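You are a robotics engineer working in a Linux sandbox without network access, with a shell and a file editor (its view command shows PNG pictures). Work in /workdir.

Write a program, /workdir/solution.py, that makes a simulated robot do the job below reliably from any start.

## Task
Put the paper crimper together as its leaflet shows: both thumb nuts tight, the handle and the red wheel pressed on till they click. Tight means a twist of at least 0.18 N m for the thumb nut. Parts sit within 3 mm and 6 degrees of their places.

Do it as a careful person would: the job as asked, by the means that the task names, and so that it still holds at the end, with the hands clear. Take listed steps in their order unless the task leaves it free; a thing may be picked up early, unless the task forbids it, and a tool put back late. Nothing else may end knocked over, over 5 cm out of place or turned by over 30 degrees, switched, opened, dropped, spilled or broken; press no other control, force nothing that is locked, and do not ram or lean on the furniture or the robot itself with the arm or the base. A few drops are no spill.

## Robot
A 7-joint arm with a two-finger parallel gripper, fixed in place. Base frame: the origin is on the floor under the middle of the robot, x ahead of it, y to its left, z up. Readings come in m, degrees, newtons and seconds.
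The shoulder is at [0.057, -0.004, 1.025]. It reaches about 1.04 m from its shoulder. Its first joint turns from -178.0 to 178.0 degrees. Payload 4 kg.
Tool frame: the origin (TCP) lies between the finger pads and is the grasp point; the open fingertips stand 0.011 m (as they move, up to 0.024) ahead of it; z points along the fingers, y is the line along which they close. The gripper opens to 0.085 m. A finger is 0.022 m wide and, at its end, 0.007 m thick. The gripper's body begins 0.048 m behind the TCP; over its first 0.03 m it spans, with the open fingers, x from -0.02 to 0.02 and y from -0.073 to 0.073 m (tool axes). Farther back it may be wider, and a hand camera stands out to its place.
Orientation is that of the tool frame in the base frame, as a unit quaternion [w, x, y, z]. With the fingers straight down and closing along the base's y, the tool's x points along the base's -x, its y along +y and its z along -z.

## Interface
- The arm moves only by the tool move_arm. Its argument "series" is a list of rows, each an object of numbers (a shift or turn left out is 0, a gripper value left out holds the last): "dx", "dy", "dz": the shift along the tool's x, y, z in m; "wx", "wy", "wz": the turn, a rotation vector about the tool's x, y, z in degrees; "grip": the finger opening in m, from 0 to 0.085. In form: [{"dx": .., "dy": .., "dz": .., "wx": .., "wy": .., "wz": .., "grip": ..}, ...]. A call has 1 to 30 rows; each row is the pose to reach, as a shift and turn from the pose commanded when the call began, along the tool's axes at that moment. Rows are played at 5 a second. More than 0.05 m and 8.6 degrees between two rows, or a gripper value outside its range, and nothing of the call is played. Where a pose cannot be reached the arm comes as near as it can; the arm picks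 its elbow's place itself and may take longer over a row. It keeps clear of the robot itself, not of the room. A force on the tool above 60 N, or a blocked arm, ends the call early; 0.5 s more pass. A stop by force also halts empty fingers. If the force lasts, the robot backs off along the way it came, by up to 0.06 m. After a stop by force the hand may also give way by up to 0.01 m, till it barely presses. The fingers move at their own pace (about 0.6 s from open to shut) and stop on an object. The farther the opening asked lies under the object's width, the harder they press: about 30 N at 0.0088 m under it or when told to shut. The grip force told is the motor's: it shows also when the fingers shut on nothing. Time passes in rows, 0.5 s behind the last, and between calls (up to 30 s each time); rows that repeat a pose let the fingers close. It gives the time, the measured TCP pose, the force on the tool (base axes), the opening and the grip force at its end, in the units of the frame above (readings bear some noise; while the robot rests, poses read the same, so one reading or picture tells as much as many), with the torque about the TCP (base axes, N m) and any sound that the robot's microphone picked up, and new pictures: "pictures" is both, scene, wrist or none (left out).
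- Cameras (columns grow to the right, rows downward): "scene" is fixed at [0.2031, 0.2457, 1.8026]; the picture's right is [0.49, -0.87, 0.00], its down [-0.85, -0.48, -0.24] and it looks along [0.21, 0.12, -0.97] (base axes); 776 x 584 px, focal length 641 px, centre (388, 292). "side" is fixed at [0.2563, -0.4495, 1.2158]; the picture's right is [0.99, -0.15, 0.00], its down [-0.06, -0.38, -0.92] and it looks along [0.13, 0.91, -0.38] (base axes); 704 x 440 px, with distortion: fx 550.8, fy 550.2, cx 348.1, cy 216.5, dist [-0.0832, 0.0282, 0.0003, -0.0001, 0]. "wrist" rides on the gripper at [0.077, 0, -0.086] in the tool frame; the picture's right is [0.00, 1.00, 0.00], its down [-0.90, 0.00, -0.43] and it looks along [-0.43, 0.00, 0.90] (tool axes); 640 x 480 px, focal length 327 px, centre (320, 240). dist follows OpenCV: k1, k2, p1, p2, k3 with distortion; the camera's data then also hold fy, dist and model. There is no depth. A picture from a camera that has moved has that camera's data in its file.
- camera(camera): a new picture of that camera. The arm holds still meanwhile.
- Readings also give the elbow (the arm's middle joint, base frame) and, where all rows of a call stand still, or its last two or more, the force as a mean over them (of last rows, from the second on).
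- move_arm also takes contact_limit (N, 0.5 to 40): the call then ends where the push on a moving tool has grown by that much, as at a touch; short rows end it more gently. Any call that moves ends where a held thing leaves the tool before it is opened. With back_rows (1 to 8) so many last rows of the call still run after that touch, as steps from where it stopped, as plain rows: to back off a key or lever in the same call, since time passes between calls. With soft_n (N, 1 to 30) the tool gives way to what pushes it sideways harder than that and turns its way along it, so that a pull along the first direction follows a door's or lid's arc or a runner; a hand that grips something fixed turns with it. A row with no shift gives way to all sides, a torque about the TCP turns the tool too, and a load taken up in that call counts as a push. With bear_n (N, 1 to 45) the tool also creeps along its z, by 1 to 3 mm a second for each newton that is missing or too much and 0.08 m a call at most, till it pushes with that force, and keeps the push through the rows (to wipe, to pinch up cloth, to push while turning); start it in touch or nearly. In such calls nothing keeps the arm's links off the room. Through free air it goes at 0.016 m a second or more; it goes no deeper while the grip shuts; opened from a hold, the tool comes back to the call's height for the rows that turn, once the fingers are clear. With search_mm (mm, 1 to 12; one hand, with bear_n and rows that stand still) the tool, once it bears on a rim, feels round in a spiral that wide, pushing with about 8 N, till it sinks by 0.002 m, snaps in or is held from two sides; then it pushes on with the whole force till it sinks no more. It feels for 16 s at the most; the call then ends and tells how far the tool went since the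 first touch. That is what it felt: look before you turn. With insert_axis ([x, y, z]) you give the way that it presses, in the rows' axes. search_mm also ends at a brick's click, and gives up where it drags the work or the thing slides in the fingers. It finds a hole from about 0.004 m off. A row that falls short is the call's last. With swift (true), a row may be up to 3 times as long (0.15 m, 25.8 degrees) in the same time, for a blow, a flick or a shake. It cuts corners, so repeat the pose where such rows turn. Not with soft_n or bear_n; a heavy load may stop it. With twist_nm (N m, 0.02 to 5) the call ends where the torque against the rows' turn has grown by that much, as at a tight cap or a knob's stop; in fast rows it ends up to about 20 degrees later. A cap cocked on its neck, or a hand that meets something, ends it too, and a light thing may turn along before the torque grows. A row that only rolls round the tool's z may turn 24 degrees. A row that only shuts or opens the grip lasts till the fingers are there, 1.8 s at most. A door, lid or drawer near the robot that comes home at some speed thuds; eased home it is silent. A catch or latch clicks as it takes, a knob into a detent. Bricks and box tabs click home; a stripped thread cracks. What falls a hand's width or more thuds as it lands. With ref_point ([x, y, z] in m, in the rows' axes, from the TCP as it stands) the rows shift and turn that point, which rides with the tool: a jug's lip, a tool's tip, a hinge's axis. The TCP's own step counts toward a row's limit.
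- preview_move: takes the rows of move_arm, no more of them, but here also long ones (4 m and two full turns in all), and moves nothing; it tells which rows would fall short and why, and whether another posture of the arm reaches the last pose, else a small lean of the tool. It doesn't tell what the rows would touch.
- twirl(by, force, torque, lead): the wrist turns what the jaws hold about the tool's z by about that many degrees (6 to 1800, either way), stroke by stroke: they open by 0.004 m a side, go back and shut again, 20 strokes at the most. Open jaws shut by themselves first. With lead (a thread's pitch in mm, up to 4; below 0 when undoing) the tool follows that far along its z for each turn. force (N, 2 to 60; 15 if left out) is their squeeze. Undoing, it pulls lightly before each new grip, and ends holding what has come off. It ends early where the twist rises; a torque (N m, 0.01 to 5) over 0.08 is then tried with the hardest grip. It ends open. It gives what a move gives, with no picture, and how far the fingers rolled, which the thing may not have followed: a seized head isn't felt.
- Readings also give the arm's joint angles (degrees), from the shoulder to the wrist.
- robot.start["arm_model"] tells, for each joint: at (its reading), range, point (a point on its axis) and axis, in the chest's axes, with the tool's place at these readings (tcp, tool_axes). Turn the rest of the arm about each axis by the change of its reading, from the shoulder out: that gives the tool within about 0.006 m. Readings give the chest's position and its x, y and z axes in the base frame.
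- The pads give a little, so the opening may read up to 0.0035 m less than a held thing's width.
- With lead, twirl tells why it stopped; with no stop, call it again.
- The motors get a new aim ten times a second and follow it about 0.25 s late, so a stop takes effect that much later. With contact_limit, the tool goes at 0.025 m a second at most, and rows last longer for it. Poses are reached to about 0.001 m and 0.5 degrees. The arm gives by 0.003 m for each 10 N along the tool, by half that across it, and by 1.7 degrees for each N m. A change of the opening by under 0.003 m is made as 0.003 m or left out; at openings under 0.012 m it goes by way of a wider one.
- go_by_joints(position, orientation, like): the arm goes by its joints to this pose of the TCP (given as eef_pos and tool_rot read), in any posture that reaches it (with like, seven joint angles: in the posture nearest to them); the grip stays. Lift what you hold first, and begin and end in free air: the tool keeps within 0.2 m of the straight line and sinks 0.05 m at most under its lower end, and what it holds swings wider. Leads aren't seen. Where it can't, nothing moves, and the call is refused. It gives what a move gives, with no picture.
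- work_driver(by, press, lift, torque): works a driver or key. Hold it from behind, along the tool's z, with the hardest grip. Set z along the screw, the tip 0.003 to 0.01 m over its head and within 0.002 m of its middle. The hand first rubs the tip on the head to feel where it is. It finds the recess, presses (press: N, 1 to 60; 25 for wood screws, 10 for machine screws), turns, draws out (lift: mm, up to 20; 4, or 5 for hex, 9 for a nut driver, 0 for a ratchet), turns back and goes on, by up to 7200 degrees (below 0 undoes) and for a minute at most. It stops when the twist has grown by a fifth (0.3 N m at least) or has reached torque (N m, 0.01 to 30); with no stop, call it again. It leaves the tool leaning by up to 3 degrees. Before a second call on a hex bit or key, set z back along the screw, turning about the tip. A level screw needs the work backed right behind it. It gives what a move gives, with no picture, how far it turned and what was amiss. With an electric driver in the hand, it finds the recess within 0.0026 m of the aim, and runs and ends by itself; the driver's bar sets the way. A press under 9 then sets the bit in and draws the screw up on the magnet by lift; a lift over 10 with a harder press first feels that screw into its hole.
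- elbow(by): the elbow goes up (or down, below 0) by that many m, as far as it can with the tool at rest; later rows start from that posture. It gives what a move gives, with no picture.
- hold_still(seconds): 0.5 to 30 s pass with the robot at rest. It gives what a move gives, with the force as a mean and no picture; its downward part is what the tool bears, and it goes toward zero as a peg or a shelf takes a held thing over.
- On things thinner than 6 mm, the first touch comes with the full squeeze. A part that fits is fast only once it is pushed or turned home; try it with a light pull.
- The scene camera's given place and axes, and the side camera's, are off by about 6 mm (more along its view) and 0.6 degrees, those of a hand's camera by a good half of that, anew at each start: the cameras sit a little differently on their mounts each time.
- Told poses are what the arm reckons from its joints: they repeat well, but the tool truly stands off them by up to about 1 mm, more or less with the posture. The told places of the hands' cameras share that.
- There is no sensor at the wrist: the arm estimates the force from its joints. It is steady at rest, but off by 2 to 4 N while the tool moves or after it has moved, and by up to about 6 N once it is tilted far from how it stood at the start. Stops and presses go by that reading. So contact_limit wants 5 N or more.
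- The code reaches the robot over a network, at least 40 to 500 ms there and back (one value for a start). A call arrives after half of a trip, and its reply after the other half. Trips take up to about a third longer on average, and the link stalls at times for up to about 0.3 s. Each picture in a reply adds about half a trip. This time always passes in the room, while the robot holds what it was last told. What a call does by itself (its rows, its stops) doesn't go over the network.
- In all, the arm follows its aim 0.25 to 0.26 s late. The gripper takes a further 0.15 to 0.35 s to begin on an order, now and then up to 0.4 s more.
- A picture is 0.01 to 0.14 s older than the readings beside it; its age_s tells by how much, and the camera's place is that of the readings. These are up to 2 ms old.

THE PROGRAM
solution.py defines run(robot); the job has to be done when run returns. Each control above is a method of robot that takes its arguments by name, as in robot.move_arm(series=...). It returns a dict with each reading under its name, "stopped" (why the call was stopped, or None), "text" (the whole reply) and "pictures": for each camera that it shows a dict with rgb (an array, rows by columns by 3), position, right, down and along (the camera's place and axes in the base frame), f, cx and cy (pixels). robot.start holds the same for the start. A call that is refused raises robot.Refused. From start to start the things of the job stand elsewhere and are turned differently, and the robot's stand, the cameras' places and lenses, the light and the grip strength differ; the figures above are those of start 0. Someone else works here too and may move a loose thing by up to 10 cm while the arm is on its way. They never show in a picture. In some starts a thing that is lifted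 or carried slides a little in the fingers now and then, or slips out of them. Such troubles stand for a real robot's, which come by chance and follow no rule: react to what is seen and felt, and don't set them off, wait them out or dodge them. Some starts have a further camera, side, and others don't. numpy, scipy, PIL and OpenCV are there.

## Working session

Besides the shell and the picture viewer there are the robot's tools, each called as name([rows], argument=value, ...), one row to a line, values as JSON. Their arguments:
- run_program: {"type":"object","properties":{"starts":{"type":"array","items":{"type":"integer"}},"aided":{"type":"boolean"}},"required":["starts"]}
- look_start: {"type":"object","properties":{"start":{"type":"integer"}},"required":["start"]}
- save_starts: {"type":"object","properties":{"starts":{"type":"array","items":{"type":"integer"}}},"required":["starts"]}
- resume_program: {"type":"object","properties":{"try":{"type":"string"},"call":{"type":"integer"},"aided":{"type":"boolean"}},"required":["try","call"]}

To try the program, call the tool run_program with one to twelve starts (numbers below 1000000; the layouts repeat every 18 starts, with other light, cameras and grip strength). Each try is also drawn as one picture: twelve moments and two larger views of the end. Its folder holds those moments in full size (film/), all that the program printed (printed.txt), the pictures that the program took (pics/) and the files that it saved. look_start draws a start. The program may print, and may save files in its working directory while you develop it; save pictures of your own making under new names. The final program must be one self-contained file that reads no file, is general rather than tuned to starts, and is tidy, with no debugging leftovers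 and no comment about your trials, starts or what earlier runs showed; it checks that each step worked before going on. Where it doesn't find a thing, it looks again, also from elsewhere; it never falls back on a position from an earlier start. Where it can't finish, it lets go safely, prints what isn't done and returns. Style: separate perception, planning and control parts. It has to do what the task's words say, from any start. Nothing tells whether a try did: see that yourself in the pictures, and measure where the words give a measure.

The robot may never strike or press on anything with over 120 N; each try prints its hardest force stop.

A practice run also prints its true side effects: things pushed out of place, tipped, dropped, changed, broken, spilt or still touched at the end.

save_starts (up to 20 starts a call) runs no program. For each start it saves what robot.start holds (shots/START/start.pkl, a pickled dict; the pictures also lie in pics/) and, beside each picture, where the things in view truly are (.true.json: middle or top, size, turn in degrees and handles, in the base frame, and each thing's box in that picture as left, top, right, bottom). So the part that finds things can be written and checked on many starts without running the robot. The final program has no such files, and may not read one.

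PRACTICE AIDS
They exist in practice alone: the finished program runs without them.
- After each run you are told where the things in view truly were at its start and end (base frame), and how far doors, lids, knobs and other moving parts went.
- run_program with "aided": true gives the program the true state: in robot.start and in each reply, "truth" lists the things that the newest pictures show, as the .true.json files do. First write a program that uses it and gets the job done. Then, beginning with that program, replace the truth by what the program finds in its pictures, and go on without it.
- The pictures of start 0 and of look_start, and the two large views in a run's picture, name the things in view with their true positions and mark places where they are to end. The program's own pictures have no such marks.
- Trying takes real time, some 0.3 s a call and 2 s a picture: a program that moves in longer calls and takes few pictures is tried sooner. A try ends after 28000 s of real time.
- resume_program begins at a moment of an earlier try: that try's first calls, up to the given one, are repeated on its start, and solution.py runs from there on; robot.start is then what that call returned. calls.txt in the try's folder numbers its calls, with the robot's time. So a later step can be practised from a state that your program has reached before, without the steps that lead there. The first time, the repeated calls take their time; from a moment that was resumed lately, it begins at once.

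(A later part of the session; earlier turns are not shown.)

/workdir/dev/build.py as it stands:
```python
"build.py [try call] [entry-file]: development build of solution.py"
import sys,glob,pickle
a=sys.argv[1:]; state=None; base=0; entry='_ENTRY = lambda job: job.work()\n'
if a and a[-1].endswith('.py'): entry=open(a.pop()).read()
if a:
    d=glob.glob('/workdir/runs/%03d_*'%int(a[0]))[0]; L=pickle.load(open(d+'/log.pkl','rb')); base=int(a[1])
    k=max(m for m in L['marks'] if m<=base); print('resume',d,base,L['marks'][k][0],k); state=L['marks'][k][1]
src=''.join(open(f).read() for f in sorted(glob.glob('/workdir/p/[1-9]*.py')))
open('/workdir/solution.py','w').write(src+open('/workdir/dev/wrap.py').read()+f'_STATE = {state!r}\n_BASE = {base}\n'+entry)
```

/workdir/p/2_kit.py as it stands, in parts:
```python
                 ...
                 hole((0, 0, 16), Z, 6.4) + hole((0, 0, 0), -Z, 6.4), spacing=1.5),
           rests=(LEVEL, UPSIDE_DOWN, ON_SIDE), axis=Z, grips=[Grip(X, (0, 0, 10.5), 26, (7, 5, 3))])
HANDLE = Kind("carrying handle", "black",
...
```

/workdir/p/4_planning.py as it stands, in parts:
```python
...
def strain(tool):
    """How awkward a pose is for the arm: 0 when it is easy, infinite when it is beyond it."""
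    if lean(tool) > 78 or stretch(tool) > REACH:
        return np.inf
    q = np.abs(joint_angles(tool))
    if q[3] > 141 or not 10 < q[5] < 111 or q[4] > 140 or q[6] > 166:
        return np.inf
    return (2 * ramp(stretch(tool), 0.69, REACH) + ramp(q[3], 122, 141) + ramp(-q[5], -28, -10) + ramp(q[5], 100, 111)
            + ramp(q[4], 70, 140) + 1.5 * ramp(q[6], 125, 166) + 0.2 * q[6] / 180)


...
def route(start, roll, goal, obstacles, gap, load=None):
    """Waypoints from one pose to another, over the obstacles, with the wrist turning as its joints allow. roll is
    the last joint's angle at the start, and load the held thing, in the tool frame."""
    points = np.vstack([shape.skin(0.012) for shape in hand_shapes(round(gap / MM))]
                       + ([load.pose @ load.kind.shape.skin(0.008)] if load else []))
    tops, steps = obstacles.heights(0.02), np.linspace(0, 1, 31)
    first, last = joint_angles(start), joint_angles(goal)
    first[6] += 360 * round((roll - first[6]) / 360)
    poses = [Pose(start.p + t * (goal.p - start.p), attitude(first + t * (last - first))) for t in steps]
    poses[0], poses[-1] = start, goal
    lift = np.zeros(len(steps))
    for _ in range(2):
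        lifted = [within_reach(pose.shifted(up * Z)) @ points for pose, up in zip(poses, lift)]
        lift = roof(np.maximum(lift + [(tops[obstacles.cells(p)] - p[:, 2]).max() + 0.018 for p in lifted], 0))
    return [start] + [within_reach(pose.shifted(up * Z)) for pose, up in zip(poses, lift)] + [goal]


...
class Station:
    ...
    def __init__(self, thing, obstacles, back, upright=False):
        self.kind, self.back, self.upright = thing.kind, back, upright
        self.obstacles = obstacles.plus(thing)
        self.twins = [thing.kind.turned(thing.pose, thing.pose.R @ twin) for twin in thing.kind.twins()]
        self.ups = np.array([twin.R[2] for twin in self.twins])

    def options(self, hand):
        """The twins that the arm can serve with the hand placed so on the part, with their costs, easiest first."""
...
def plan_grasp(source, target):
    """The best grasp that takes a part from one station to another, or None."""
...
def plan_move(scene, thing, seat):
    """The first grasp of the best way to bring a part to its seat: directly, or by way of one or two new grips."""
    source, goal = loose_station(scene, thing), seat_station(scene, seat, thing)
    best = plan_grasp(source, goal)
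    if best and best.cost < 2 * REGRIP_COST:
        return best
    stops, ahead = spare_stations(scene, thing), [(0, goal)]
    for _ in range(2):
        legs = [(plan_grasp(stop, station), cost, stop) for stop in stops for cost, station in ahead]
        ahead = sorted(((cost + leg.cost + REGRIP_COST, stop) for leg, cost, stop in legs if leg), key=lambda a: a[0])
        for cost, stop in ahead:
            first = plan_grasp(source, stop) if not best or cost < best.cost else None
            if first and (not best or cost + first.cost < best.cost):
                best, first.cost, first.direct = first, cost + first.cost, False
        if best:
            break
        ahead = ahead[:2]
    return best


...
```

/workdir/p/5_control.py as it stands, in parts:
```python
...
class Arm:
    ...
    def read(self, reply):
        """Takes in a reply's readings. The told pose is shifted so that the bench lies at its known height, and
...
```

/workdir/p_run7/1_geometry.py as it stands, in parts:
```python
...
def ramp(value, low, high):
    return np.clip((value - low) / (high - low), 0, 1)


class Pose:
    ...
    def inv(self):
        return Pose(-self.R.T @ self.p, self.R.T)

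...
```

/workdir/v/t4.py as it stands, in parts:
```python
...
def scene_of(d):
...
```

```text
carrying handle            >> cost 13.0 w70 bite 0 gap 85 pick lean15 q[98 -8 22 19] place lean15 q[ 98  26  36 -99] 3.3s
carrying handle               cost 8.2 w70 bite -3 gap 85 pick lean45 q[ 100   63   52 -148] place lean45 q[115 124  19  38] 4.4s
red wheel                     cost 4.7 w47 bite 10 gap 65 pick lean45 q[  44   43   81 -122] place lean45 q[ 65 -45  73 -51] 0.3s
-- 8
lower right bearing block  >> cost 5.6 w26 bite 6 gap 44 pick lean 0 q[106   0  33  81] place lean 0 q[ 95   0  40 -86] 10.7s
lower right bearing block     cost 1.4 w20 bite 2 gap 38 pick lean 0 q[95  0 41  4] place lean 0 q[ 78   0  55 -13] 0.6s
carrying handle               cost 8.5 w70 bite 0 gap 85 pick lean15 q[115 -31  15  59] place lean75 q[132 140  79  -4] 2.5s
red wheel                     cost 4.9 w47 bite 10 gap 65 pick lean30 q[ 46 -18  89 -35] place lean61 q[ 65 -53  85 124] 0.8s
-- 9
back feed table            >> cost 5.7 w14 bite 1 gap 32 pick lean15 q[58 -4 46 15] place lean15 q[101 -24  39 113] 8.0s
back feed table               cost 1.7 w14 bite 1 gap 32 pick lean 0 q[100   0  37 -96] place lean 0 q[30  0 82  0] 0.7s
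carrying handle            >> cost 10.3 w70 bite 0 gap 85 pick lean60 q[ 82 -78  62 145] place lean30 q[114 -80  24 -52] 3.0s
carrying handle               cost 0.7 w14 bite 9 gap 32 pick lean 0 q[ 89   0  45 129] place lean 0 q[47  0 79 85] 0.2s
red wheel                     cost 5.0 w47 bite 10 gap 65 pick lean60 q[ 61 -70  67 130] place lean30 q[ 44 -29  79 -63] 0.6s
-- 10
carrying handle            >> cost 9.1 w70 bite -0 gap 85 pick lean30 q[101  51  40  52] place lean60 q[ 52 -40  99 144] 2.7s
carrying handle               cost 0.1 w70 bite 8 gap 85 pick lean 0 q[ 93   0  42 -71] place lean 0 q[ 76   0  63 -11] 0.1s
red wheel                     cost 4.9 w47 bite 10 gap 65 pick lean30 q[ 54 -29  73 -58] place lean61 q[ 54 -47  95 122] 1.1s
-- 11
back feed table               cost 4.8 w46 bite 3 gap 64 pick lean15 q[ 22  15  79 -84] place lean15 q[ 35 -15  78  92] 1.3s
right thumb nut            >> cost 4.5 w26 bite 3 gap 44 pick lean15 q[79 20 45 97] place lean15 q[68  0 70  0] 2.5s
right thumb nut               cost 0.0 w26 bite 7 gap 44 pick lean 0 q[ 90   0  43 -30] place lean 0 q[42  0 80  2] 0.3s
carrying handle            >> cost 11.5 w70 bite 0 gap 85 pick lean15 q[ 37 -11  83 -45] place lean75 q[ 75 -77  80 151] 1.7s
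carrying handle               cost 0.1 w70 bite 8 gap 85 pick lean 0 q[66  0 57 65] place lean 0 q[49  0 77 -5] 0.1s
red wheel                     cost 4.8 w47 bite 10 gap 65 pick lean60 q[ 44 -64  74 120] place lean30 q[ 44 -29  79 -63] 0.6s
-- 12
back feed table            >> cost 5.8 w14 bite 1 gap 32 pick lean15 q[53 -6 50 21] place lean15 q[ 78  20  48 -91] 7.1s
back feed table               cost 1.8 w14 bite 1 gap 32 pick lean 0 q[ 72   0  54 -70] place lean 0 q[29  0 82 -4] 1.0s
right thumb nut            >> cost 4.5 w26 bite 3 gap 44 pick lean15 q[ 62  17  52 -70] place lean15 q[ 89   4  28 -10] 2.2s
right thumb nut               cost 0.0 w26 bite 7 gap 44 pick lean 0 q[67  0 56 -6] place lean 0 q[41  0 81  6] 0.3s
carrying handle            >> cost 9.4 w70 bite -0 gap 85 pick lean30 q[  73  -40   31 -107] place lean60 q[  86   74   64 -147] 2.0s
carrying handle               cost 0.1 w70 bite 8 gap 85 pick lean 0 q[ 70   0  55 -63] place lean 0 q[49  0 76  0] 0.1s
red wheel                     cost 5.3 w47 bite 10 gap 65 pick lean60 q[ 64 -68  69 132] place lean33 q[ 62 -38  63 -42] 22.9s
-- 13
red wheel                     cost 4.9 w47 bite 10 gap 65 pick lean30 q[ 47 -23  84 -45] place lean61 q[ 54 -47  95 122] 0.8s
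-- 14
right thumb nut            NONE [0.55 0.12 0.75] 13.6s
carrying handle            >> cost 10.9 w70 bite 4 gap 85 pick lean 0 q[ 72   0  53 -22] place lean 0 q[ 84   0  45 -77] 1.8s
carrying handle               cost 7.7 w70 bite 0 gap 85 pick lean45 q[ 59 -36  83 139] place lean45 q[115 125  19  37] 2.6s
red wheel                     cost 4.9 w47 bite 10 gap 65 pick lean30 q[ 41 -29  79 -63] place lean61 q[ 43 -51  95 114] 0.9s
-- 15
red wheel                     cost 4.9 w47 bite 10 gap 65 pick lean30 q[43  8 96 15] place lean61 q[ 41 -47 101 117] 0.9s
-- 16
lower left bearing block      cost 5.7 w20 bite -0 gap 38 pick lean30 q[124 -64  34 -29] place lean30 q[115  75  17  74] 19.3s
upper left bearing block   >> cost 4.2 w26 bite 6 gap 44 pick lean 0 q[107   0  33  37] place lean 0 q[ 98   0  38 -76] 10.3s
upper left bearing block      cost 0.5 w20 bite 2 gap 38 pick lean 0 q[97  0 39 14] place lean 0 q[ 80   0  58 -24] 0.2s
red wheel                     cost 5.1 w47 bite 10 gap 65 pick lean30 q[ 47 -17  89 -31] place lean61 q[ 74 -49  85 131] 28.4s
-- 17
upper left bearing block   >> cost 4.2 w26 bite 6 gap 44 pick lean 0 q[ 70   0  55 -51] place lean 0 q[ 96   0  39 -15] 7.9s
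upper left bearing block      cost 0.6 w20 bite 2 gap 38 pick lean 0 q[96  0 40 75] place lean 0 q[90  0 53 -9] 0.2s
carrying handle            >> cost 11.1 w70 bite -0 gap 80 pick lean30 q[ 32 -11 100 -22] place lean60 q[  61   43   92 -145] 1.9s
carrying handle               cost 0.1 w70 bite 8 gap 85 pick lean 0 q[93  0 41 78] place lean 0 q[90  0 56  0] 0.1s
red wheel                     cost 5.0 w47 bite 10 gap 65 pick lean30 q[ 52 -30  74 -60] place lean61 q[ 51 -40 101 127] 22.1s
```

```bash
cd /workdir && python3 - <<'E'
def sub(f,a,b,n=1):
    s=open(f).read(); assert s.count(a)>=1,(f,a); open(f,'w').write(s.replace(a,b) if n==0 else s.replace(a,b,n))
L='p/4_planning.py'
sub(L,'''ramp(-q[5], -28, -10) + ramp(q[5], 100, 111)
            + ramp(q[4], 70, 140)''','''2 * ramp(-q[5], -28, -10) + ramp(q[5], 100, 111)
            + 4 * ramp(q[4], 70, 140)''')
sub(L,'''    for _ in range(2):
        legs = [(plan_grasp(stop, station), cost, stop) for stop in stops for cost, station in ahead]
''','''    for usable in ([stop for stop in stops if stop.steady], stops):
        legs = [(plan_grasp(stop, station), cost, stop) for stop in usable for cost, station in ahead]
''')
sub(L,'        ahead = ahead[:2]\n','        ahead = [(0, goal)] + ahead[:2]\n')
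sub(L,'''        self.ups = np.array([twin.R[2] for twin in self.twins])
''','''        self.ups = np.array([twin.R[2] for twin in self.twins])
        self.steady = thing.kind.axis is None or abs(thing.pose.R[2] @ thing.kind.axis) > 0.9
''')
E
cat > v/t9.py <<'E'
__name__='x'
exec(open('/workdir/v/t4.py').read())
sc=scene_of(14)
for t in sc.trays+sc.loose: print(t.kind.name,t.centre*1e3,t.pose.yaw, (sc.trays[0].pose.inv()@t.centre)*1e3)
E
python3 v/t9.py
```

```text
fittings tray [559. 290. 746.] -45.00000000000001 [0. 0. 6.]
fluted roller [171.   695.   761.75] -26.0 [-560.74   12.02   21.75]
rubber roller [212.  753.  761.8] -19.999999999999996 [-572.76   82.02   21.8 ]
bridge plate [106.   653.   760.25] -35.0 [-577.    -63.64   20.25]
feed table [588.  402.  752.9] -45.00000000000001 [-58.69  99.7   12.9 ]
bearing block [454. 351. 754.] -7.0 [-117.38  -31.11   14.  ]
bearing block [366. 358. 750.] 10.999999999999998 [-184.55  -88.39   10.  ]
feed table [533.  346.  752.9] -45.00000000000001 [-57.98  21.21  12.9 ]
bearing block [491. 286. 754.] -45.00000000000001 [-45.25 -50.91  14.  ]
bearing block [451. 246. 754.] -45.00000000000001 [ -45.25 -107.48   14.  ]
thumb nut [583. 153. 752.] 157.0 [113.84 -79.9   12.  ]
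thumb nut [548. 119. 752.] -35.0 [ 113.14 -128.69   12.  ]
carrying handle [612. 219. 751.] 89.00000000000001 [ 87.68 -12.73  11.  ]
turning wheel [654. 279. 757.] -45.00000000000001 [74.95 59.4  17.  ]
```

```bash
cd /workdir && sed -i 's/Grip(X, (0, 0, 10.5), 26, (7, 5, 3))/Grip(X, (0, 0, 10.5), 26.3, (7, 5, 3, 0.5))/' p/2_kit.py && ONLY=nut,handle,wheel MIN=2 python3 v/t4.py 14 7 6 8 1 && python3 dev/build.py && python3 -c "import ast;ast.parse(open('solution.py').read())" && python3 -m pyflakes solution.py 2>/dev/null | head
```

```text
-- 14
carrying handle            >> cost 13.8 w70 bite 4 gap 85 pick lean 0 q[ 72   0  53 -22] place lean 0 q[ 84   0  45 -77] 1.9s
carrying handle            >> cost 8.9 w70 bite -0 gap 85 pick lean30 q[ 70 -28  68 -47] place lean60 q[ 47 -44  98 139] 2.6s
carrying handle               cost 0.1 w70 bite 8 gap 85 pick lean 0 q[ 84   0  47 -77] place lean 0 q[ 60   0  71 -14] 0.1s
red wheel                     cost 4.9 w47 bite 10 gap 65 pick lean30 q[ 41 -29  79 -63] place lean61 q[ 43 -51  95 114] 1.0s
-- 7
carrying handle            >> cost 13.7 w70 bite 0 gap 85 pick lean15 q[  98   -8   22 -161] place lean75 q[  90   72   80 -164] 3.0s
carrying handle               cost 0.1 w70 bite 8 gap 85 pick lean 0 q[ 92   0  42 112] place lean 0 q[ 60   0  71 -14] 0.2s
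red wheel                     cost 4.7 w47 bite 10 gap 65 pick lean45 q[  44   43   81 -122] place lean45 q[ 65 -45  73 -51] 0.3s
-- 6
carrying handle               cost 7.9 w70 bite 0 gap 85 pick lean60 q[ 74 -42  85 153] place lean30 q[113  49  20 105] 4.3s
red wheel                     cost 5.1 w47 bite 10 gap 65 pick lean30 q[ 42  -9  96 -16] place lean61 q[ 78 -52  81 131] 4.5s
-- 8
carrying handle               cost 12.2 w70 bite 0 gap 85 pick lean15 q[115 -31  15  59] place lean75 q[132 140  79  -4] 3.1s
red wheel                     cost 4.9 w47 bite 10 gap 65 pick lean30 q[ 46 -18  89 -35] place lean61 q[ 65 -53  85 124] 0.9s
-- 1
carrying handle               cost 8.6 w70 bite 0 gap 85 pick lean60 q[ 55 -47  91 141] place lean30 q[112  33  14 134] 3.3s
red wheel                     cost 4.8 w47 bite 10 gap 65 pick lean45 q[ 46 -40  84 128] place lean45 q[ 73 -43  73 -44] 0.7s
```

```bash
cd /workdir && sed -i 's/if lean(tool) > 78 or/if lean(tool) > 67 or/; s/not 10 < q\[5\] < 111 or q\[4\] > 140/not 12 < q[5] < 111 or q[4] > 120/; s/4 \* ramp(q\[4\], 70, 140)/3 * ramp(q[4], 70, 120)/' p/4_planning.py && (ONLY=handle,wheel MIN=2 python3 v/t4.py 0 1 2 3 4 5 6 7 8 > /tmp/a.txt 2>&1 & ONLY=handle,wheel MIN=2 python3 v/t4.py 9 10 11 12 13 14 15 16 17 > /tmp/b.txt 2>&1; wait); cat /tmp/a.txt /tmp/b.txt | grep -v wheel; grep -c wheel /tmp/a.txt /tmp/b.txt; grep NONE /tmp/a.txt /tmp/b.txt; python3 dev/build.py
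```

```text
-- 0
-- 1
carrying handle               cost 8.6 w70 bite 0 gap 85 pick lean60 q[ 55 -47  91 141] place lean30 q[112  33  14 134] 2.6s
-- 2
-- 3
carrying handle            >> cost 9.8 w70 bite 0 gap 85 pick lean30 q[59 -5 87 -8] place lean60 q[ 93 -63  69 156] 1.2s
carrying handle               cost 0.1 w70 bite 8 gap 85 pick lean 0 q[95  0 41 74] place lean 0 q[104   0  49   0] 0.1s
-- 4
carrying handle            >> cost 9.8 w70 bite 0 gap 85 pick lean30 q[ 39 -20  91 -40] place lean60 q[ 93 -73  64 153] 1.4s
carrying handle               cost 0.1 w70 bite 8 gap 85 pick lean 0 q[80  0 49 64] place lean 0 q[ 63   0  69 -10] 0.1s
-- 5
-- 6
carrying handle               cost 7.9 w70 bite 0 gap 85 pick lean60 q[ 74 -42  85 153] place lean30 q[113  49  20 105] 2.9s
-- 7
carrying handle            >> cost 14.8 w70 bite 0 gap 85 pick lean15 q[98 -8 22 19] place lean15 q[ 98  26  36 -99] 8.4s
carrying handle            >> cost 9.7 w70 bite -0 gap 85 pick lean30 q[100  50  41  51] place lean60 q[  97   69   66 -157] 2.5s
carrying handle               cost 0.1 w70 bite 8 gap 85 pick lean 0 q[ 92   0  42 112] place lean 0 q[ 60   0  71 -14] 0.2s
-- 8
carrying handle            >> cost 12.9 w70 bite 4 gap 85 pick lean 0 q[100   0  36  25] place lean 0 q[94  0 40 97] 1.7s
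carrying handle               cost 9.8 w70 bite -3 gap 85 pick lean45 q[ 76 -39  73 143] place lean45 q[119 114  25  39] 2.3s
-- 9
carrying handle            >> cost 10.8 w70 bite 0 gap 85 pick lean60 q[ 82 -78  62 145] place lean30 q[108  64  31  55] 2.5s
carrying handle               cost 1.1 w14 bite 9 gap 32 pick lean 0 q[  89    0   45 -141] place lean 0 q[47  0 79 85] 0.4s
-- 10
carrying handle            >> cost 9.1 w70 bite -0 gap 85 pick lean30 q[101  51  40  52] place lean60 q[ 52 -40  99 144] 1.7s
carrying handle               cost 0.1 w70 bite 8 gap 85 pick lean 0 q[ 93   0  42 -71] place lean 0 q[ 76   0  63 -11] 0.1s
-- 11
carrying handle            NONE [0.67 0.2  0.75] 3.9s
-- 12
carrying handle            >> cost 9.6 w70 bite -0 gap 85 pick lean30 q[  73  -40   31 -107] place lean60 q[  86   74   64 -147] 1.4s
carrying handle               cost 0.1 w70 bite 8 gap 85 pick lean 0 q[ 70   0  55 -63] place lean 0 q[49  0 76  0] 0.1s
-- 13
-- 14
carrying handle            NONE [0.61 0.22 0.75] 4.1s
-- 15
-- 16
-- 17
carrying handle            >> cost 11.1 w70 bite -0 gap 80 pick lean30 q[ 32 -11 100 -22] place lean60 q[  61   43   92 -145] 1.2s
carrying handle               cost 0.1 w70 bite 8 gap 85 pick lean 0 q[93  0 41 78] place lean 0 q[90  0 56  0] 0.1s
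/tmp/a.txt:9
/tmp/b.txt:9
/tmp/b.txt:carrying handle            NONE [0.67 0.2  0.75] 3.9s
/tmp/b.txt:carrying handle            NONE [0.61 0.22 0.75] 4.1s
```

run_program(starts=[1,2,3], aided=true)

```text
start 1: the program ran to its end; ended at 671 s after 68 calls; force stops 0; side effects: crimp table1 is still touched; picture: runs/008_start1/film.png
truly, at the start (base frame, m): fluted roller middle [0.162, 0.658, 0.762], turned -114.0 degrees; rubber roller middle [0.195, 0.72, 0.762], turned -107.0 degrees; bridge plate middle [0.106, 0.581, 0.76], turned -36.0 degrees; feed table middle [0.588, 0.331, 0.753], turned -45.0 degrees; bearing block middle [0.356, 0.326, 0.75], turned 143.0 degrees; bearing block middle [0.391, 0.277, 0.75], turned 57.0 degrees; feed table middle [0.533, 0.276, 0.753], turned -45.0 degrees; bearing block middle [0.517, 0.211, 0.754], turned 180.0 degrees; bearing block middle [0.451, 0.175, 0.754], turned -45.0 degrees; thumb nut middle [0.496, 0.164, 0.752], turned -155.0 degrees; thumb nut middle [0.524, 0.086, 0.752], turned -127.0 degrees; carrying handle middle [0.588, 0.136, 0.751], turned 21.0 degrees; turning wheel middle [0.636, 0.221, 0.757], turned 116.0 degrees; crimper frame middle [0.375, 0.46, 0.804], turned -45.0 degrees; roller tray middle [0.147, 0.637, 0.751], turned -36.0 degrees
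truly, at the end (base frame, m): fluted roller middle [0.367, 0.467, 0.782], turned -135.0 degrees; rubber roller middle [0.195, 0.72, 0.762], turned -111.0 degrees; bridge plate middle [0.106, 0.58, 0.76], turned -36.0 degrees; feed table middle [0.408, 0.494, 0.803], turned 135.0 degrees; bearing block middle [0.356, 0.326, 0.75], turned 143.0 degrees; bearing block middle [0.391, 0.277, 0.75], turned 57.0 degrees; feed table middle [0.491, 0.361, 0.763], turned -45.0 degrees; bearing block middle [0.517, 0.211, 0.754], turned 180.0 degrees; bearing block middle [0.451, 0.175, 0.754], turned -45.0 degrees; thumb nut middle [0.496, 0.164, 0.752], turned -155.0 degrees; thumb nut middle [0.524, 0.086, 0.752], turned -127.0 degrees; carrying handle middle [0.588, 0.136, 0.751], turned 21.0 degrees; turning wheel middle [0.636, 0.221, 0.757], turned 116.0 degrees; fittings tray middle [0.559, 0.219, 0.746], turned -45.0 degrees; crimper frame middle [0.375, 0.46, 0.804], turned -45.0 degrees; crimper leaflet middle [0.536, 0.651, 0.873], turned -40.0 degrees
2 760.16] 145 [ 0. -0.  1.] 0.94
[61] bearing block [391.06 277.47 749.92] 57 [-0. -0.  1.] 0.94
[61] bearing block [451.39 175.53 753.98] 136 [-0.  0.  1.] 0.93
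[61] bearing block [516.62 212.17 754.  ] 179 [-0.  0.  1.] 0.91
[61] bearing block [354.56 325.32 749.99] 144 [ 0. -0.  1.] 0.91
[61] thumb nut [524.76  86.58 751.99] -2 [-0. -0.  1.] 0.87
[61] rubber roller [193.74 722.18 761.93] 145 [0. 0. 1.] 0.79
[61] feed table [492.16 359.44 752.75] 136 [-0. -0. -1.] 0.76
[61] fluted roller [382.37 454.15 782.55] -45 [-0. -0.  1.] 1.0
[61] feed table [407.91 494.95 803.15] -45 [-0. -0.  1.] 1.0
[61] ===== front feed table 594.8 [44.7, 40.0, 10.1, 74.7, -7.1, 65.9, 101.0]
front feed table: it can't be gripped
[61] SETBACK [490.07 353.67 907.16]
[63] travel [ 41.6  31.4  11.1  76.6  -6.   72.6 104.8] [35.13 31.43  0.   76.27  0.   72.31 99.87] [0.99 0.12]
[64] travel [ 85.5  44.1  -5.9  53.4   4.3  82.9 104.8] [ 88.17  43.69   0.    53.74   0.    82.57 106.83] [1.71 0.19]
[65] travel [ 46.6  38.2   5.6  78.3  -4.   63.9 109.3] [ 43.72  38.34   0.    77.88   0.    63.78 106.28] [2.2  0.37]
[65] frame [374.96 461.44 805.75] -45 [-0. -0.  1.] 0.69
[65] roller tray [147.48 640.49 746.18] 145 [ 0. -0.  1.] 0.61
[65] turning wheel [638.23 221.98 753.04] 7 [ 0. -0.  1.] 1.0
[65] thumb nut [496.75 165.15 752.  ] 8 [ 0. -0.  1.] 0.98
[65] carrying handle [590.37 135.53 747.2 ] 21 [0. 1. 0.] 0.96
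[65] thumb nut [526.45  83.57 748.  ] 6 [ 0. -0.  1.] 0.95
[65] bridge plate [106.17 582.11 760.36] 145 [-0.  0.  1.] 0.94
[65] bearing block [451.53 174.13 750.04] 136 [-0.  0.  1.] 0.92
[65] bearing block [390.69 277.59 749.97] 57 [ 0. -0.  1.] 0.91
[65] bearing block [517.75 211.09 750.01] 0 [ 0. -0.  1.] 0.9
[65] rubber roller [193.75 723.14 762.  ] 145 [-0. -0.  1.] 0.87
[65] feed table [490.91 362.54 752.96] 136 [0. 0. 1.] 0.8
[65] bearing block [354.78 325.62 750.03] 143 [-0. -0.  1.] 0.72
[65] fluted roller [382.37 454.15 782.55] -45 [-0. -0.  1.] 1.0
[65] feed table [407.91 494.95 803.15] -45 [-0. -0.  1.] 1.0
[65] ===== front feed table 650.5 [46.6, 38.2, 5.6, 78.3, -4.0, 63.9, 109.3]
[65] grasp 0.4212 True lean 0.0191 0.0114 0.014
[66] travel [ 51.3  47.4  30.8  77.6 -25.   61.7  29. ] [34.95 45.05  0.   76.94 -0.02 58.02 10.87] [0.13 0.28]
[66] hover feed table [485.68 360.17 752.9 ] 0.5655 0.0057 0.0736
[68] down [ 0.03 -0.27  0.39] [ 2.05 -0.09  0.61] 0.3463
front feed table: it isn't between the fingers
[68] SETBACK [517.4  320.78 776.59]
[68] end; cpu 486.7004

start 2: the program ran to its end; ended at 707 s after 158 calls; force stops 0; side effects: none; picture: runs/008_start2/film.png
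truly, at the start (base frame, m): fluted roller middle [0.251, 0.647, 0.762], turned -122.0 degrees; rubber roller middle [0.293, 0.704, 0.762], turned -113.0 degrees; bridge plate middle [0.166, 0.556, 0.76], turned 102.0 degrees; feed table middle [0.659, 0.331, 0.753], turned -45.0 degrees; bearing block middle [0.529, 0.273, 0.754], turned -18.0 degrees; bearing block middle [0.458, 0.223, 0.754], turned -55.0 degrees; feed table middle [0.604, 0.276, 0.753], turned -45.0 degrees; bearing block middle [0.6, 0.192, 0.754], turned 146.0 degrees; bearing block middle [0.586, 0.087, 0.754], turned 171.0 degrees; thumb nut middle [0.573, 0.134, 0.752], turned -45.0 degrees; thumb nut middle [0.644, 0.103, 0.752], turned -166.0 degrees; carrying handle middle [0.651, 0.156, 0.762], turned -45.0 degrees; turning wheel middle [0.703, 0.212, 0.757], turned -39.0 degrees; fittings tray middle [0.629, 0.219, 0.746], turned -45.0 degrees
truly, at the end (base frame, m): fluted roller middle [0.453, 0.453, 0.782], turned -135.0 degrees; rubber roller middle [0.445, 0.46, 0.818], turned -135.0 degrees; bridge plate middle [0.166, 0.555, 0.76], turned 102.0 degrees; feed table middle [0.412, 0.427, 0.803], turned -45.0 degrees; bearing block middle [0.393, 0.512, 0.8], turned -45.0 degrees; bearing block middle [0.498, 0.408, 0.8], turned -45.0 degrees; feed table middle [0.479, 0.493, 0.803], turned -45.0 degrees; bearing block middle [0.498, 0.407, 0.836], turned 135.0 degrees; bearing block middle [0.393, 0.512, 0.836], turned 135.0 degrees; thumb nut middle [0.573, 0.134, 0.752], turned -45.0 degrees; thumb nut middle [0.644, 0.103, 0.752], turned -166.0 degrees; carrying handle middle [0.651, 0.156, 0.762], turned -45.0 degrees; turning wheel middle [0.703, 0.212, 0.757],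 turned -39.0 degrees; roller tray middle [0.233, 0.628, 0.751], turned -45.0 degrees; crimper frame middle [0.445, 0.46, 0.804], turned -45.0 degrees; crimper leaflet middle [0.594, 0.651, 0.873], turned -47.0 degrees
ame [443.5  459.4  805.66] -45 [0. 0. 1.] 0.74
[154] fittings tray [628.81 220.89 746.42] 135 [-0. -0.  1.] 0.6
[154] thumb nut [643.97 102.71 751.99] 3 [ 0. -0.  1.] 0.98
[154] turning wheel [702.43 212.33 756.98] 4 [ 0. -0.  1.] 0.97
[154] thumb nut [572.42 134.33 751.99] 5 [-0. -0.  1.] 0.97
[154] carrying handle [650.3  155.35 761.81] 135 [ 0. -0.  1.] 0.93
[154] bridge plate [164.69 555.56 752.6 ] 103 [-0.  0. -1.] 0.9
[154] fluted roller [450.85 452.03 782.46] -45 [0. 0. 1.] 1.0
[154] feed table [476.81 492.57 803.06] -45 [0. 0. 1.] 1.0
[154] feed table [410.2  426.24 803.05] -45 [0. 0. 1.] 1.0
[154] bearing block [391.36 511.77 800.34] -45 [0. 0. 1.] 1.0
[154] bearing block [495.65 407.04 800.37] -45 [0. 0. 1.] 1.0
[154] rubber roller [443.5  459.4  818.36] -45 [0. 0. 1.] 1.0
[154] bearing block [391.35 511.77 836.34] -45 [0. 0. 1.] 1.0
[154] bearing block [495.64 407.04 836.37] -45 [0. 0. 1.] 1.0
[154] ===== bridge plate 677.5 [52.3, 51.8, -26.7, 56.5, 21.6, 76.0, 74.5]
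bridge plate: it can't be gripped
[154] SETBACK [339.69 551.65 904.74]
[156] travel [ 71.6  51.8 -32.2  43.7  24.9  89.3  86.7] [82.06 48.37  0.   44.57  0.   87.06 97.94] [1.06 0.18]
[157] travel [ 22.3  44.5 -20.8  55.3  14.3  82.6  80.9] [31.22 42.09  0.   56.83  0.   81.08 88.78] [1.91 0.41]
[158] travel [ 56.7  52.3 -26.   54.8  20.8  76.7  71.5] [67.1  49.33  0.   56.    0.   74.67 82.9 ] [1.02 0.17]
[158] frame [443.5  459.4  805.66] -45 [0. 0. 1.] 0.74
[158] fittings tray [628.88 220.72 746.37] 135 [-0. -0.  1.] 0.58
[158] turning wheel [702.44 212.17 756.96] 1 [ 0. -0.  1.] 0.98
[158] thumb nut [643.95 102.57 751.99] 2 [ 0. -0.  1.] 0.98
[158] thumb nut [572.4  134.23 752.  ] 1 [ 0. -0.  1.] 0.97
[158] carrying handle [650.33 155.18 761.82] 135 [-0. -0.  1.] 0.93
[158] bridge plate [164.98 555.61 752.64] 103 [-0.  0. -1.] 0.9
[158] fluted roller [450.85 452.03 782.46] -45 [0. 0. 1.] 1.0
[158] feed table [476.81 492.57 803.06] -45 [0. 0. 1.] 1.0
[158] feed table [410.2  426.24 803.05] -45 [0. 0. 1.] 1.0
[158] bearing block [391.36 511.77 800.34] -45 [0. 0. 1.] 1.0
[158] bearing block [495.65 407.04 800.37] -45 [0. 0. 1.] 1.0
[158] rubber roller [443.5  459.4  818.36] -45 [0. 0. 1.] 1.0
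[158] bearing block [391.35 511.77 836.34] -45 [0. 0. 1.] 1.0
[158] bearing block [495.64 407.04 836.37] -45 [0. 0. 1.] 1.0
[158] ===== bridge plate 707.1 [56.7, 52.3, -26.0, 54.8, 20.8, 76.7, 71.5]
bridge plate: it can't be gripped
[158] SETBACK [302.15 574.3  906.32]
[158] end; cpu 319.2313

start 3: the program ran to its end; ended at 881 s after 182 calls; force stops 0; side effects: none; picture: runs/008_start3/film.png
truly, at the start (base frame, m): fluted roller middle [0.46, 0.255, 0.762], turned -166.0 degrees; rubber roller middle [0.53, 0.267, 0.762], turned -159.0 degrees; bridge plate middle [0.365, 0.252, 0.76], turned -88.0 degrees; feed table middle [0.55, -0.232, 0.753], turned -90.0 degrees; bearing block middle [0.4, -0.19, 0.754], turned -90.0 degrees; bearing block middle [0.358, -0.19, 0.754], turned -94.0 degrees; feed table middle [0.472, -0.232, 0.753], turned -90.0 degrees; bearing block middle [0.421, -0.288, 0.754], turned 78.0 degrees; bearing block middle [0.343, -0.245, 0.754], turned -90.0 degrees; thumb nut middle [0.35, -0.31, 0.752], turned -90.0 degrees; thumb nut middle [0.295, -0.14, 0.748], turned -127.0 degrees; carrying handle middle [0.373, -0.363, 0.751], turned 28.0 degrees; turning wheel middle [0.51, -0.365, 0.757], turned -90.0 degrees; fittings tray middle [0.45, -0.29, 0.746], turned -90.0 degrees
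truly, at the end (base frame, m): fluted roller middle [0.491, 0.014, 0.782], turned 180.0 degrees; rubber roller middle [0.491, 0.023, 0.818], turned 180.0 degrees; bridge plate middle [0.491, 0.023, 0.856], turned -90.0 degrees; feed table middle [0.444, 0.023, 0.803], turned 90.0 degrees; bearing block middle [0.491, 0.097, 0.8], turned -90.0 degrees; bearing block middle [0.49, -0.05, 0.836], turned -90.0 degrees; feed table middle [0.537, 0.023, 0.803], turned -90.0 degrees; bearing block middle [0.49, -0.051, 0.8], turned 90.0 degrees; bearing block middle [0.491, 0.097, 0.836], turned -90.0 degrees; thumb nut middle [0.473, 0.098, 0.863], turned -62.0 degrees; thumb nut middle [0.508, -0.051, 0.863], turned -133.0 degrees; carrying handle middle [0.491, 0.023, 0.873], turned 90.0 degrees; turning wheel middle [0.49, -0.074, 0.782], turned 180.0 degrees; crimper frame middle [0.491, 0.024, 0.804], turned -90.0 degrees; crimper leaflet middle [0.713, 0.001, 0.873], turned -89.0 degrees; fittings tray middle [0.45, -0.29, 0.746], turned -90.0 degrees
[-5.3 -0.7 21.4] 0.0701
[156] press 0.016 [-0.4  0.3 -1.6] [-7.4 -0.7 29.8] 0.0701
[157] press 0.02 [ 0.4  0.4 -6.2] [-4.9 -0.5 29.2] 0.0701
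[158] press 0.024 [ 0.5  0.4 -6.7] [-6.7 -0.2 35.8] 0.0701
[159] press 0.028 [ 0.6  0.2 -6.7] [-9.2 -0.2 44.6] 0.0701
[160] eased [ 0.6  0.2 -6.7] [ 2.5 -0.3  2.1]
[161] seated 0.9956 0.7021 [ 0.25 -0.23  0.5 ] 0
[161] ===== red wheel 837.9 [17.1, 25.7, 22.9, 101.1, -11.9, 55.9, 10.1]
[161] grasp 5.1427 True lean 59.9417 29.9823 0.047
[162] travel [-68.7  73.7 -15.8  47.1 -35.   93.4 126.4] [-63.29  72.71   0.    47.39 -48.23  98.   131.74] [1.69 0.25]
[162] hover turning wheel [ 508.64 -365.83  756.95] 0.918 0.0012 0.0845
[164] down [ 0.51  0.24 -0.03] [ 0.29  0.22 -0.02] 0.8798
[164] both [ 0.09 -0.09  0.65]
[165] closed 0.048 39.8 [ 1.6 -1.2  0.8]
[166] ===== red wheel held 851.6 [-68.2, 76.4, -14.4, 46.3, -35.9, 92.5, 128.7]
[167] travel [-19.6  50.7  25.   91.6 -45.   70.5 -23.9] [-34.48  48.86   0.    91.15 -28.29  61.02 -37.48] [0.63 0.1 ]
[167] load turning wheel [ 0.53  0.22 -0.77] slide [ 0.22  0.1  -0.36] [ 0.16 -1.05  0.26] 0.7816 0.738
[167] align [490.08   8.3  740.31] -90.5196 0.8031 [-0.31 14.17  0.42] 1.0182 [ 1.6  1.  -0.4]
[168] load turning wheel [ 0.61  0.32 -0.82] slide [ 0.08  0.1  -0.06] [-0.01 -0.2  -0.02] 0.7249 0.738
[168] align [489.95   8.62 740.2 ] -90.4633 0.7574 [-0.   -0.15 -0.46] 0.2912 [ 0.9 -1.2 -1.1]
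[169] enter -1.0911 [ 1.4 -2.1  0.8]
[169] load turning wheel [ 0.44  0.09 -0.85] slide [-0.1  -0.12 -0.1 ] [-0.17 -0.87 -0.3 ] 0.7586 0.738
[169] entered 1.2697 [-0.41  1.09  0.1 ]
[169] ===== red wheel in 861.9 [-15.4, 48.2, 24.2, 97.0, -46.4, 65.9, -25.1]
[170]   ! heard: snap
[170] press 0.004 [0.2 1.3 0. ] [-0.3 -4.1  1.1] 0.048
[171] press 0.008 [0.2 1.4 0. ] [-1.6 -9.3  1.3] 0.048
[172] press 0.012 [0.2 1.5 0.1] [ -1.1 -13.    0.8] 0.048
[173] press 0.016 [0.2 1.7 0.2] [ -1.2 -18.1   1.1] 0.048
[174] press 0.02 [0.3 2.  0.2] [ -0.6 -23.1   0.3] 0.048
[175] press 0.024 [0.8 6.4 0.2] [ -1.8 -23.   -1.8] 0.048
[176] press 0.028 [ 0.6 10.3  0.3] [ -2.1 -21.7  -2.6] 0.048
[177] press 0.032 [ 1.  14.   0.5] [ -2.9 -22.2  -2.7] 0.048
[178] press 0.036 [ 0.7 20.8  0.3] [ -3.3 -19.3  -0.8] 0.0475
[179] press 0.04 [ 0.5 24.1  0.4] [ -2.8 -19.   -1.5] 0.0475
[180] eased [ 0.6 23.9  0.3] [-1.9  0.4  0. ]
[181] seated 0.3534 2.222 [0.13 1.92 0.38] 0
[182] travel [ 12.1  25.9  21.9  84.8  -9.8  71.2 -19. ] [ -2.09  25.21   0.    84.46  -0.    70.33 -27.91] [0.87 0.08]
[182] end; cpu 118.0298
```

```bash
cd /workdir; for s in 1 2 3; do echo "#### $s"; grep -vE ' (travel|load|both|closed|align) |\] (frame|roller tray|fittings tray|turning wheel|thumb nut|carrying handle|bearing block|rubber roller|fluted roller|bridge plate|feed table) \[' runs/008_start$s/printed.txt | cut -c1-150 | sed 's/\[[-0-9., ]*\]$//' | head -$([ $s = 3 ] && echo 0 || echo 48) ; done
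```

```text
#### 1
[8] ===== fluted roller 101.6 
[8] grasp 1.6519 True lean 0.0388 15.0 0.035
[9] hover fluted roller [144.51 669.87 761.93] 0.5687 0.0005 179.4983
[9] grasp 1.714 True lean 0.0032 15.0 0.035
[10] hover fluted roller [144.54 670.56 761.82] 0.6494 0.0008 0.3689
[12] down [-0.17  0.46  0.92] [ 0.38 -0.68  0.32] 0.7652
[15] ===== fluted roller held 137.5 
[18] enter 0.2786 
[18] entered 2.6407 
[18] ===== fluted roller in 150.7 
[19] seated 0.8229 1.2219 [-0.08  0.35  0.11] 0
[19] ===== back feed table 153.1 
[19] grasp 0.5265 True lean 0.0608 0.037 0.014
[20] hover feed table [532.49 277.24 753.04] 0.8624 0.0001 0.0889
[22] down [ 0.07  0.3  -0.29] [0.14 0.17 0.  ] 0.9882
[24] ===== back feed table held 166.5 
[25] STOP move_arm stopped in row 6: the held thing left the tool; the commanded pose is now the measured one
back feed table: the feed table left the fingers
[25] SETBACK 
[29] ===== back feed table 208.8 
[29] grasp 2.0556 True lean 0.0521 0.037 0.014
[31] hover feed table [587.29 331.42 753.15] 0.8065 0.0008 0.0581
[33] down [-0.19  0.29 -0.46] [-0.1  -0.13  0.23] 0.8676
[35] ===== back feed table held 255.4 
[38] enter -0.1362 
[38] entered 0.7563 
[38] ===== back feed table in 266.0 
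[39] seated 0.9592 0.8538 [-0.17 -0.02 -0.41] 0
[39] ===== front feed table 268.3 
front feed table: it can't be gripped
[39] SETBACK 
[43] ===== front feed table 327.3 
front feed table: it can't be gripped
[43] SETBACK 
[47] ===== front feed table 397.0 
[47] grasp 0.6756 True lean 0.0311 0.0114 0.014
front feed table: it isn't where it was
[48] SETBACK 
[52] ===== front feed table 457.2 
front feed table: it can't be gripped
[52] SETBACK 
[56] ===== front feed table 524.5 
[56] grasp 0.4211 True lean 0.0041 0.0114 0.014
[57] hover feed table [489.37 363.12 748.75] 0.5629 0.0137 179.9892
front feed table: it can't be gripped
[57] SETBACK 
[61] ===== front feed table 594.8 
front feed table: it can't be gripped
#### 2
[6] ===== fluted roller 47.1 
[6] grasp 1.6682 True lean 0.0392 15.0 0.035
[7] hover fluted roller [250.46 645.63 761.73] 0.7071 0.0007 179.8046
[7] grasp 1.6549 True lean 0.0274 15.0 0.035
[8] hover fluted roller [250.89 645.03 761.69] 0.6357 0.0007 0.1844
[10] down [-0.04 -0.1  -0.58] [0.03 0.34 0.19] 0.4828
[13] ===== fluted roller held 80.9 
[17] enter -0.0995 
[17] entered 0.288 
[17] ===== fluted roller in 92.8 
[18] seated 0.7126 0.5913 [0.18 0.26 0.39] 0
[18] ===== back feed table 95.3 
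[18] grasp 0.5253 True lean 0.0482 0.121 0.014
[19] hover feed table [602.55 275.76 753.49] 0.8615 0.0011 0.1588
[21] down [ 0.38 -0.48 -0.03] [-0.37 -0.09  0.48] 0.9822
[24] ===== back feed table held 110.4 
[27] enter 0.4197 
[27] entered 1.1216 
[27] ===== back feed table in 118.3 
[28] seated 0.978 0.7539 [-0.12  0.31  0.13] 0
[28] ===== front feed table 120.8 
[28] grasp 1.5423 True lean 15.0433 15.0319 0.014
[29] hover feed table [657.77 330.96 753.55] 0.9583 0.0008 0.1813
[31] down [ 0.26  0.02 -0.16] [-0.23  0.22  0.34] 0.9844
[33] ===== front feed table held 133.5 
[36] enter 0.6065 
[36] entered 1.0602 
[36] ===== front feed table in 141.6 
[37] seated 0.9696 0.8258 [0.26 0.24 0.33] 0
[37] ===== lower left bearing block 144.4 
[37] grasp 1.7992 True lean 0.0244 0.1169 0.0196
[38] hover bearing block [527.26 272.62 754.11] 0.8468 0.0014 1.2351
[40] down [ 0.38 -0.76 -0.22] [-0.07  0.03  0.24] 0.8325
[43] ===== lower left bearing block held 163.4 
[46] enter -1.3781 
[46] entered 1.6691 
[46] ===== lower left bearing block in 172.8 
[47] seated 0.5743 1.1601 [-0.88  0.57  0.28] 0
[47] ===== lower right bearing block 175.7 
[47] grasp 2.211 True lean 0.0263 0.0692 0.0196
[48] hover bearing block [456.64 223.27 754.05] 0.8767 0.0019 2.7985
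[50] down [-0.44  0.03 -0.47] [-0.39  0.18  0.01] 0.8062
[53] ===== lower right bearing block held 195.0 
[56] enter -1.2405 
[56] entered 9.5967 
[61] enter -1.3692 
[61] entered 6.1181 
[64] enter -1.8626 
#### 3
```

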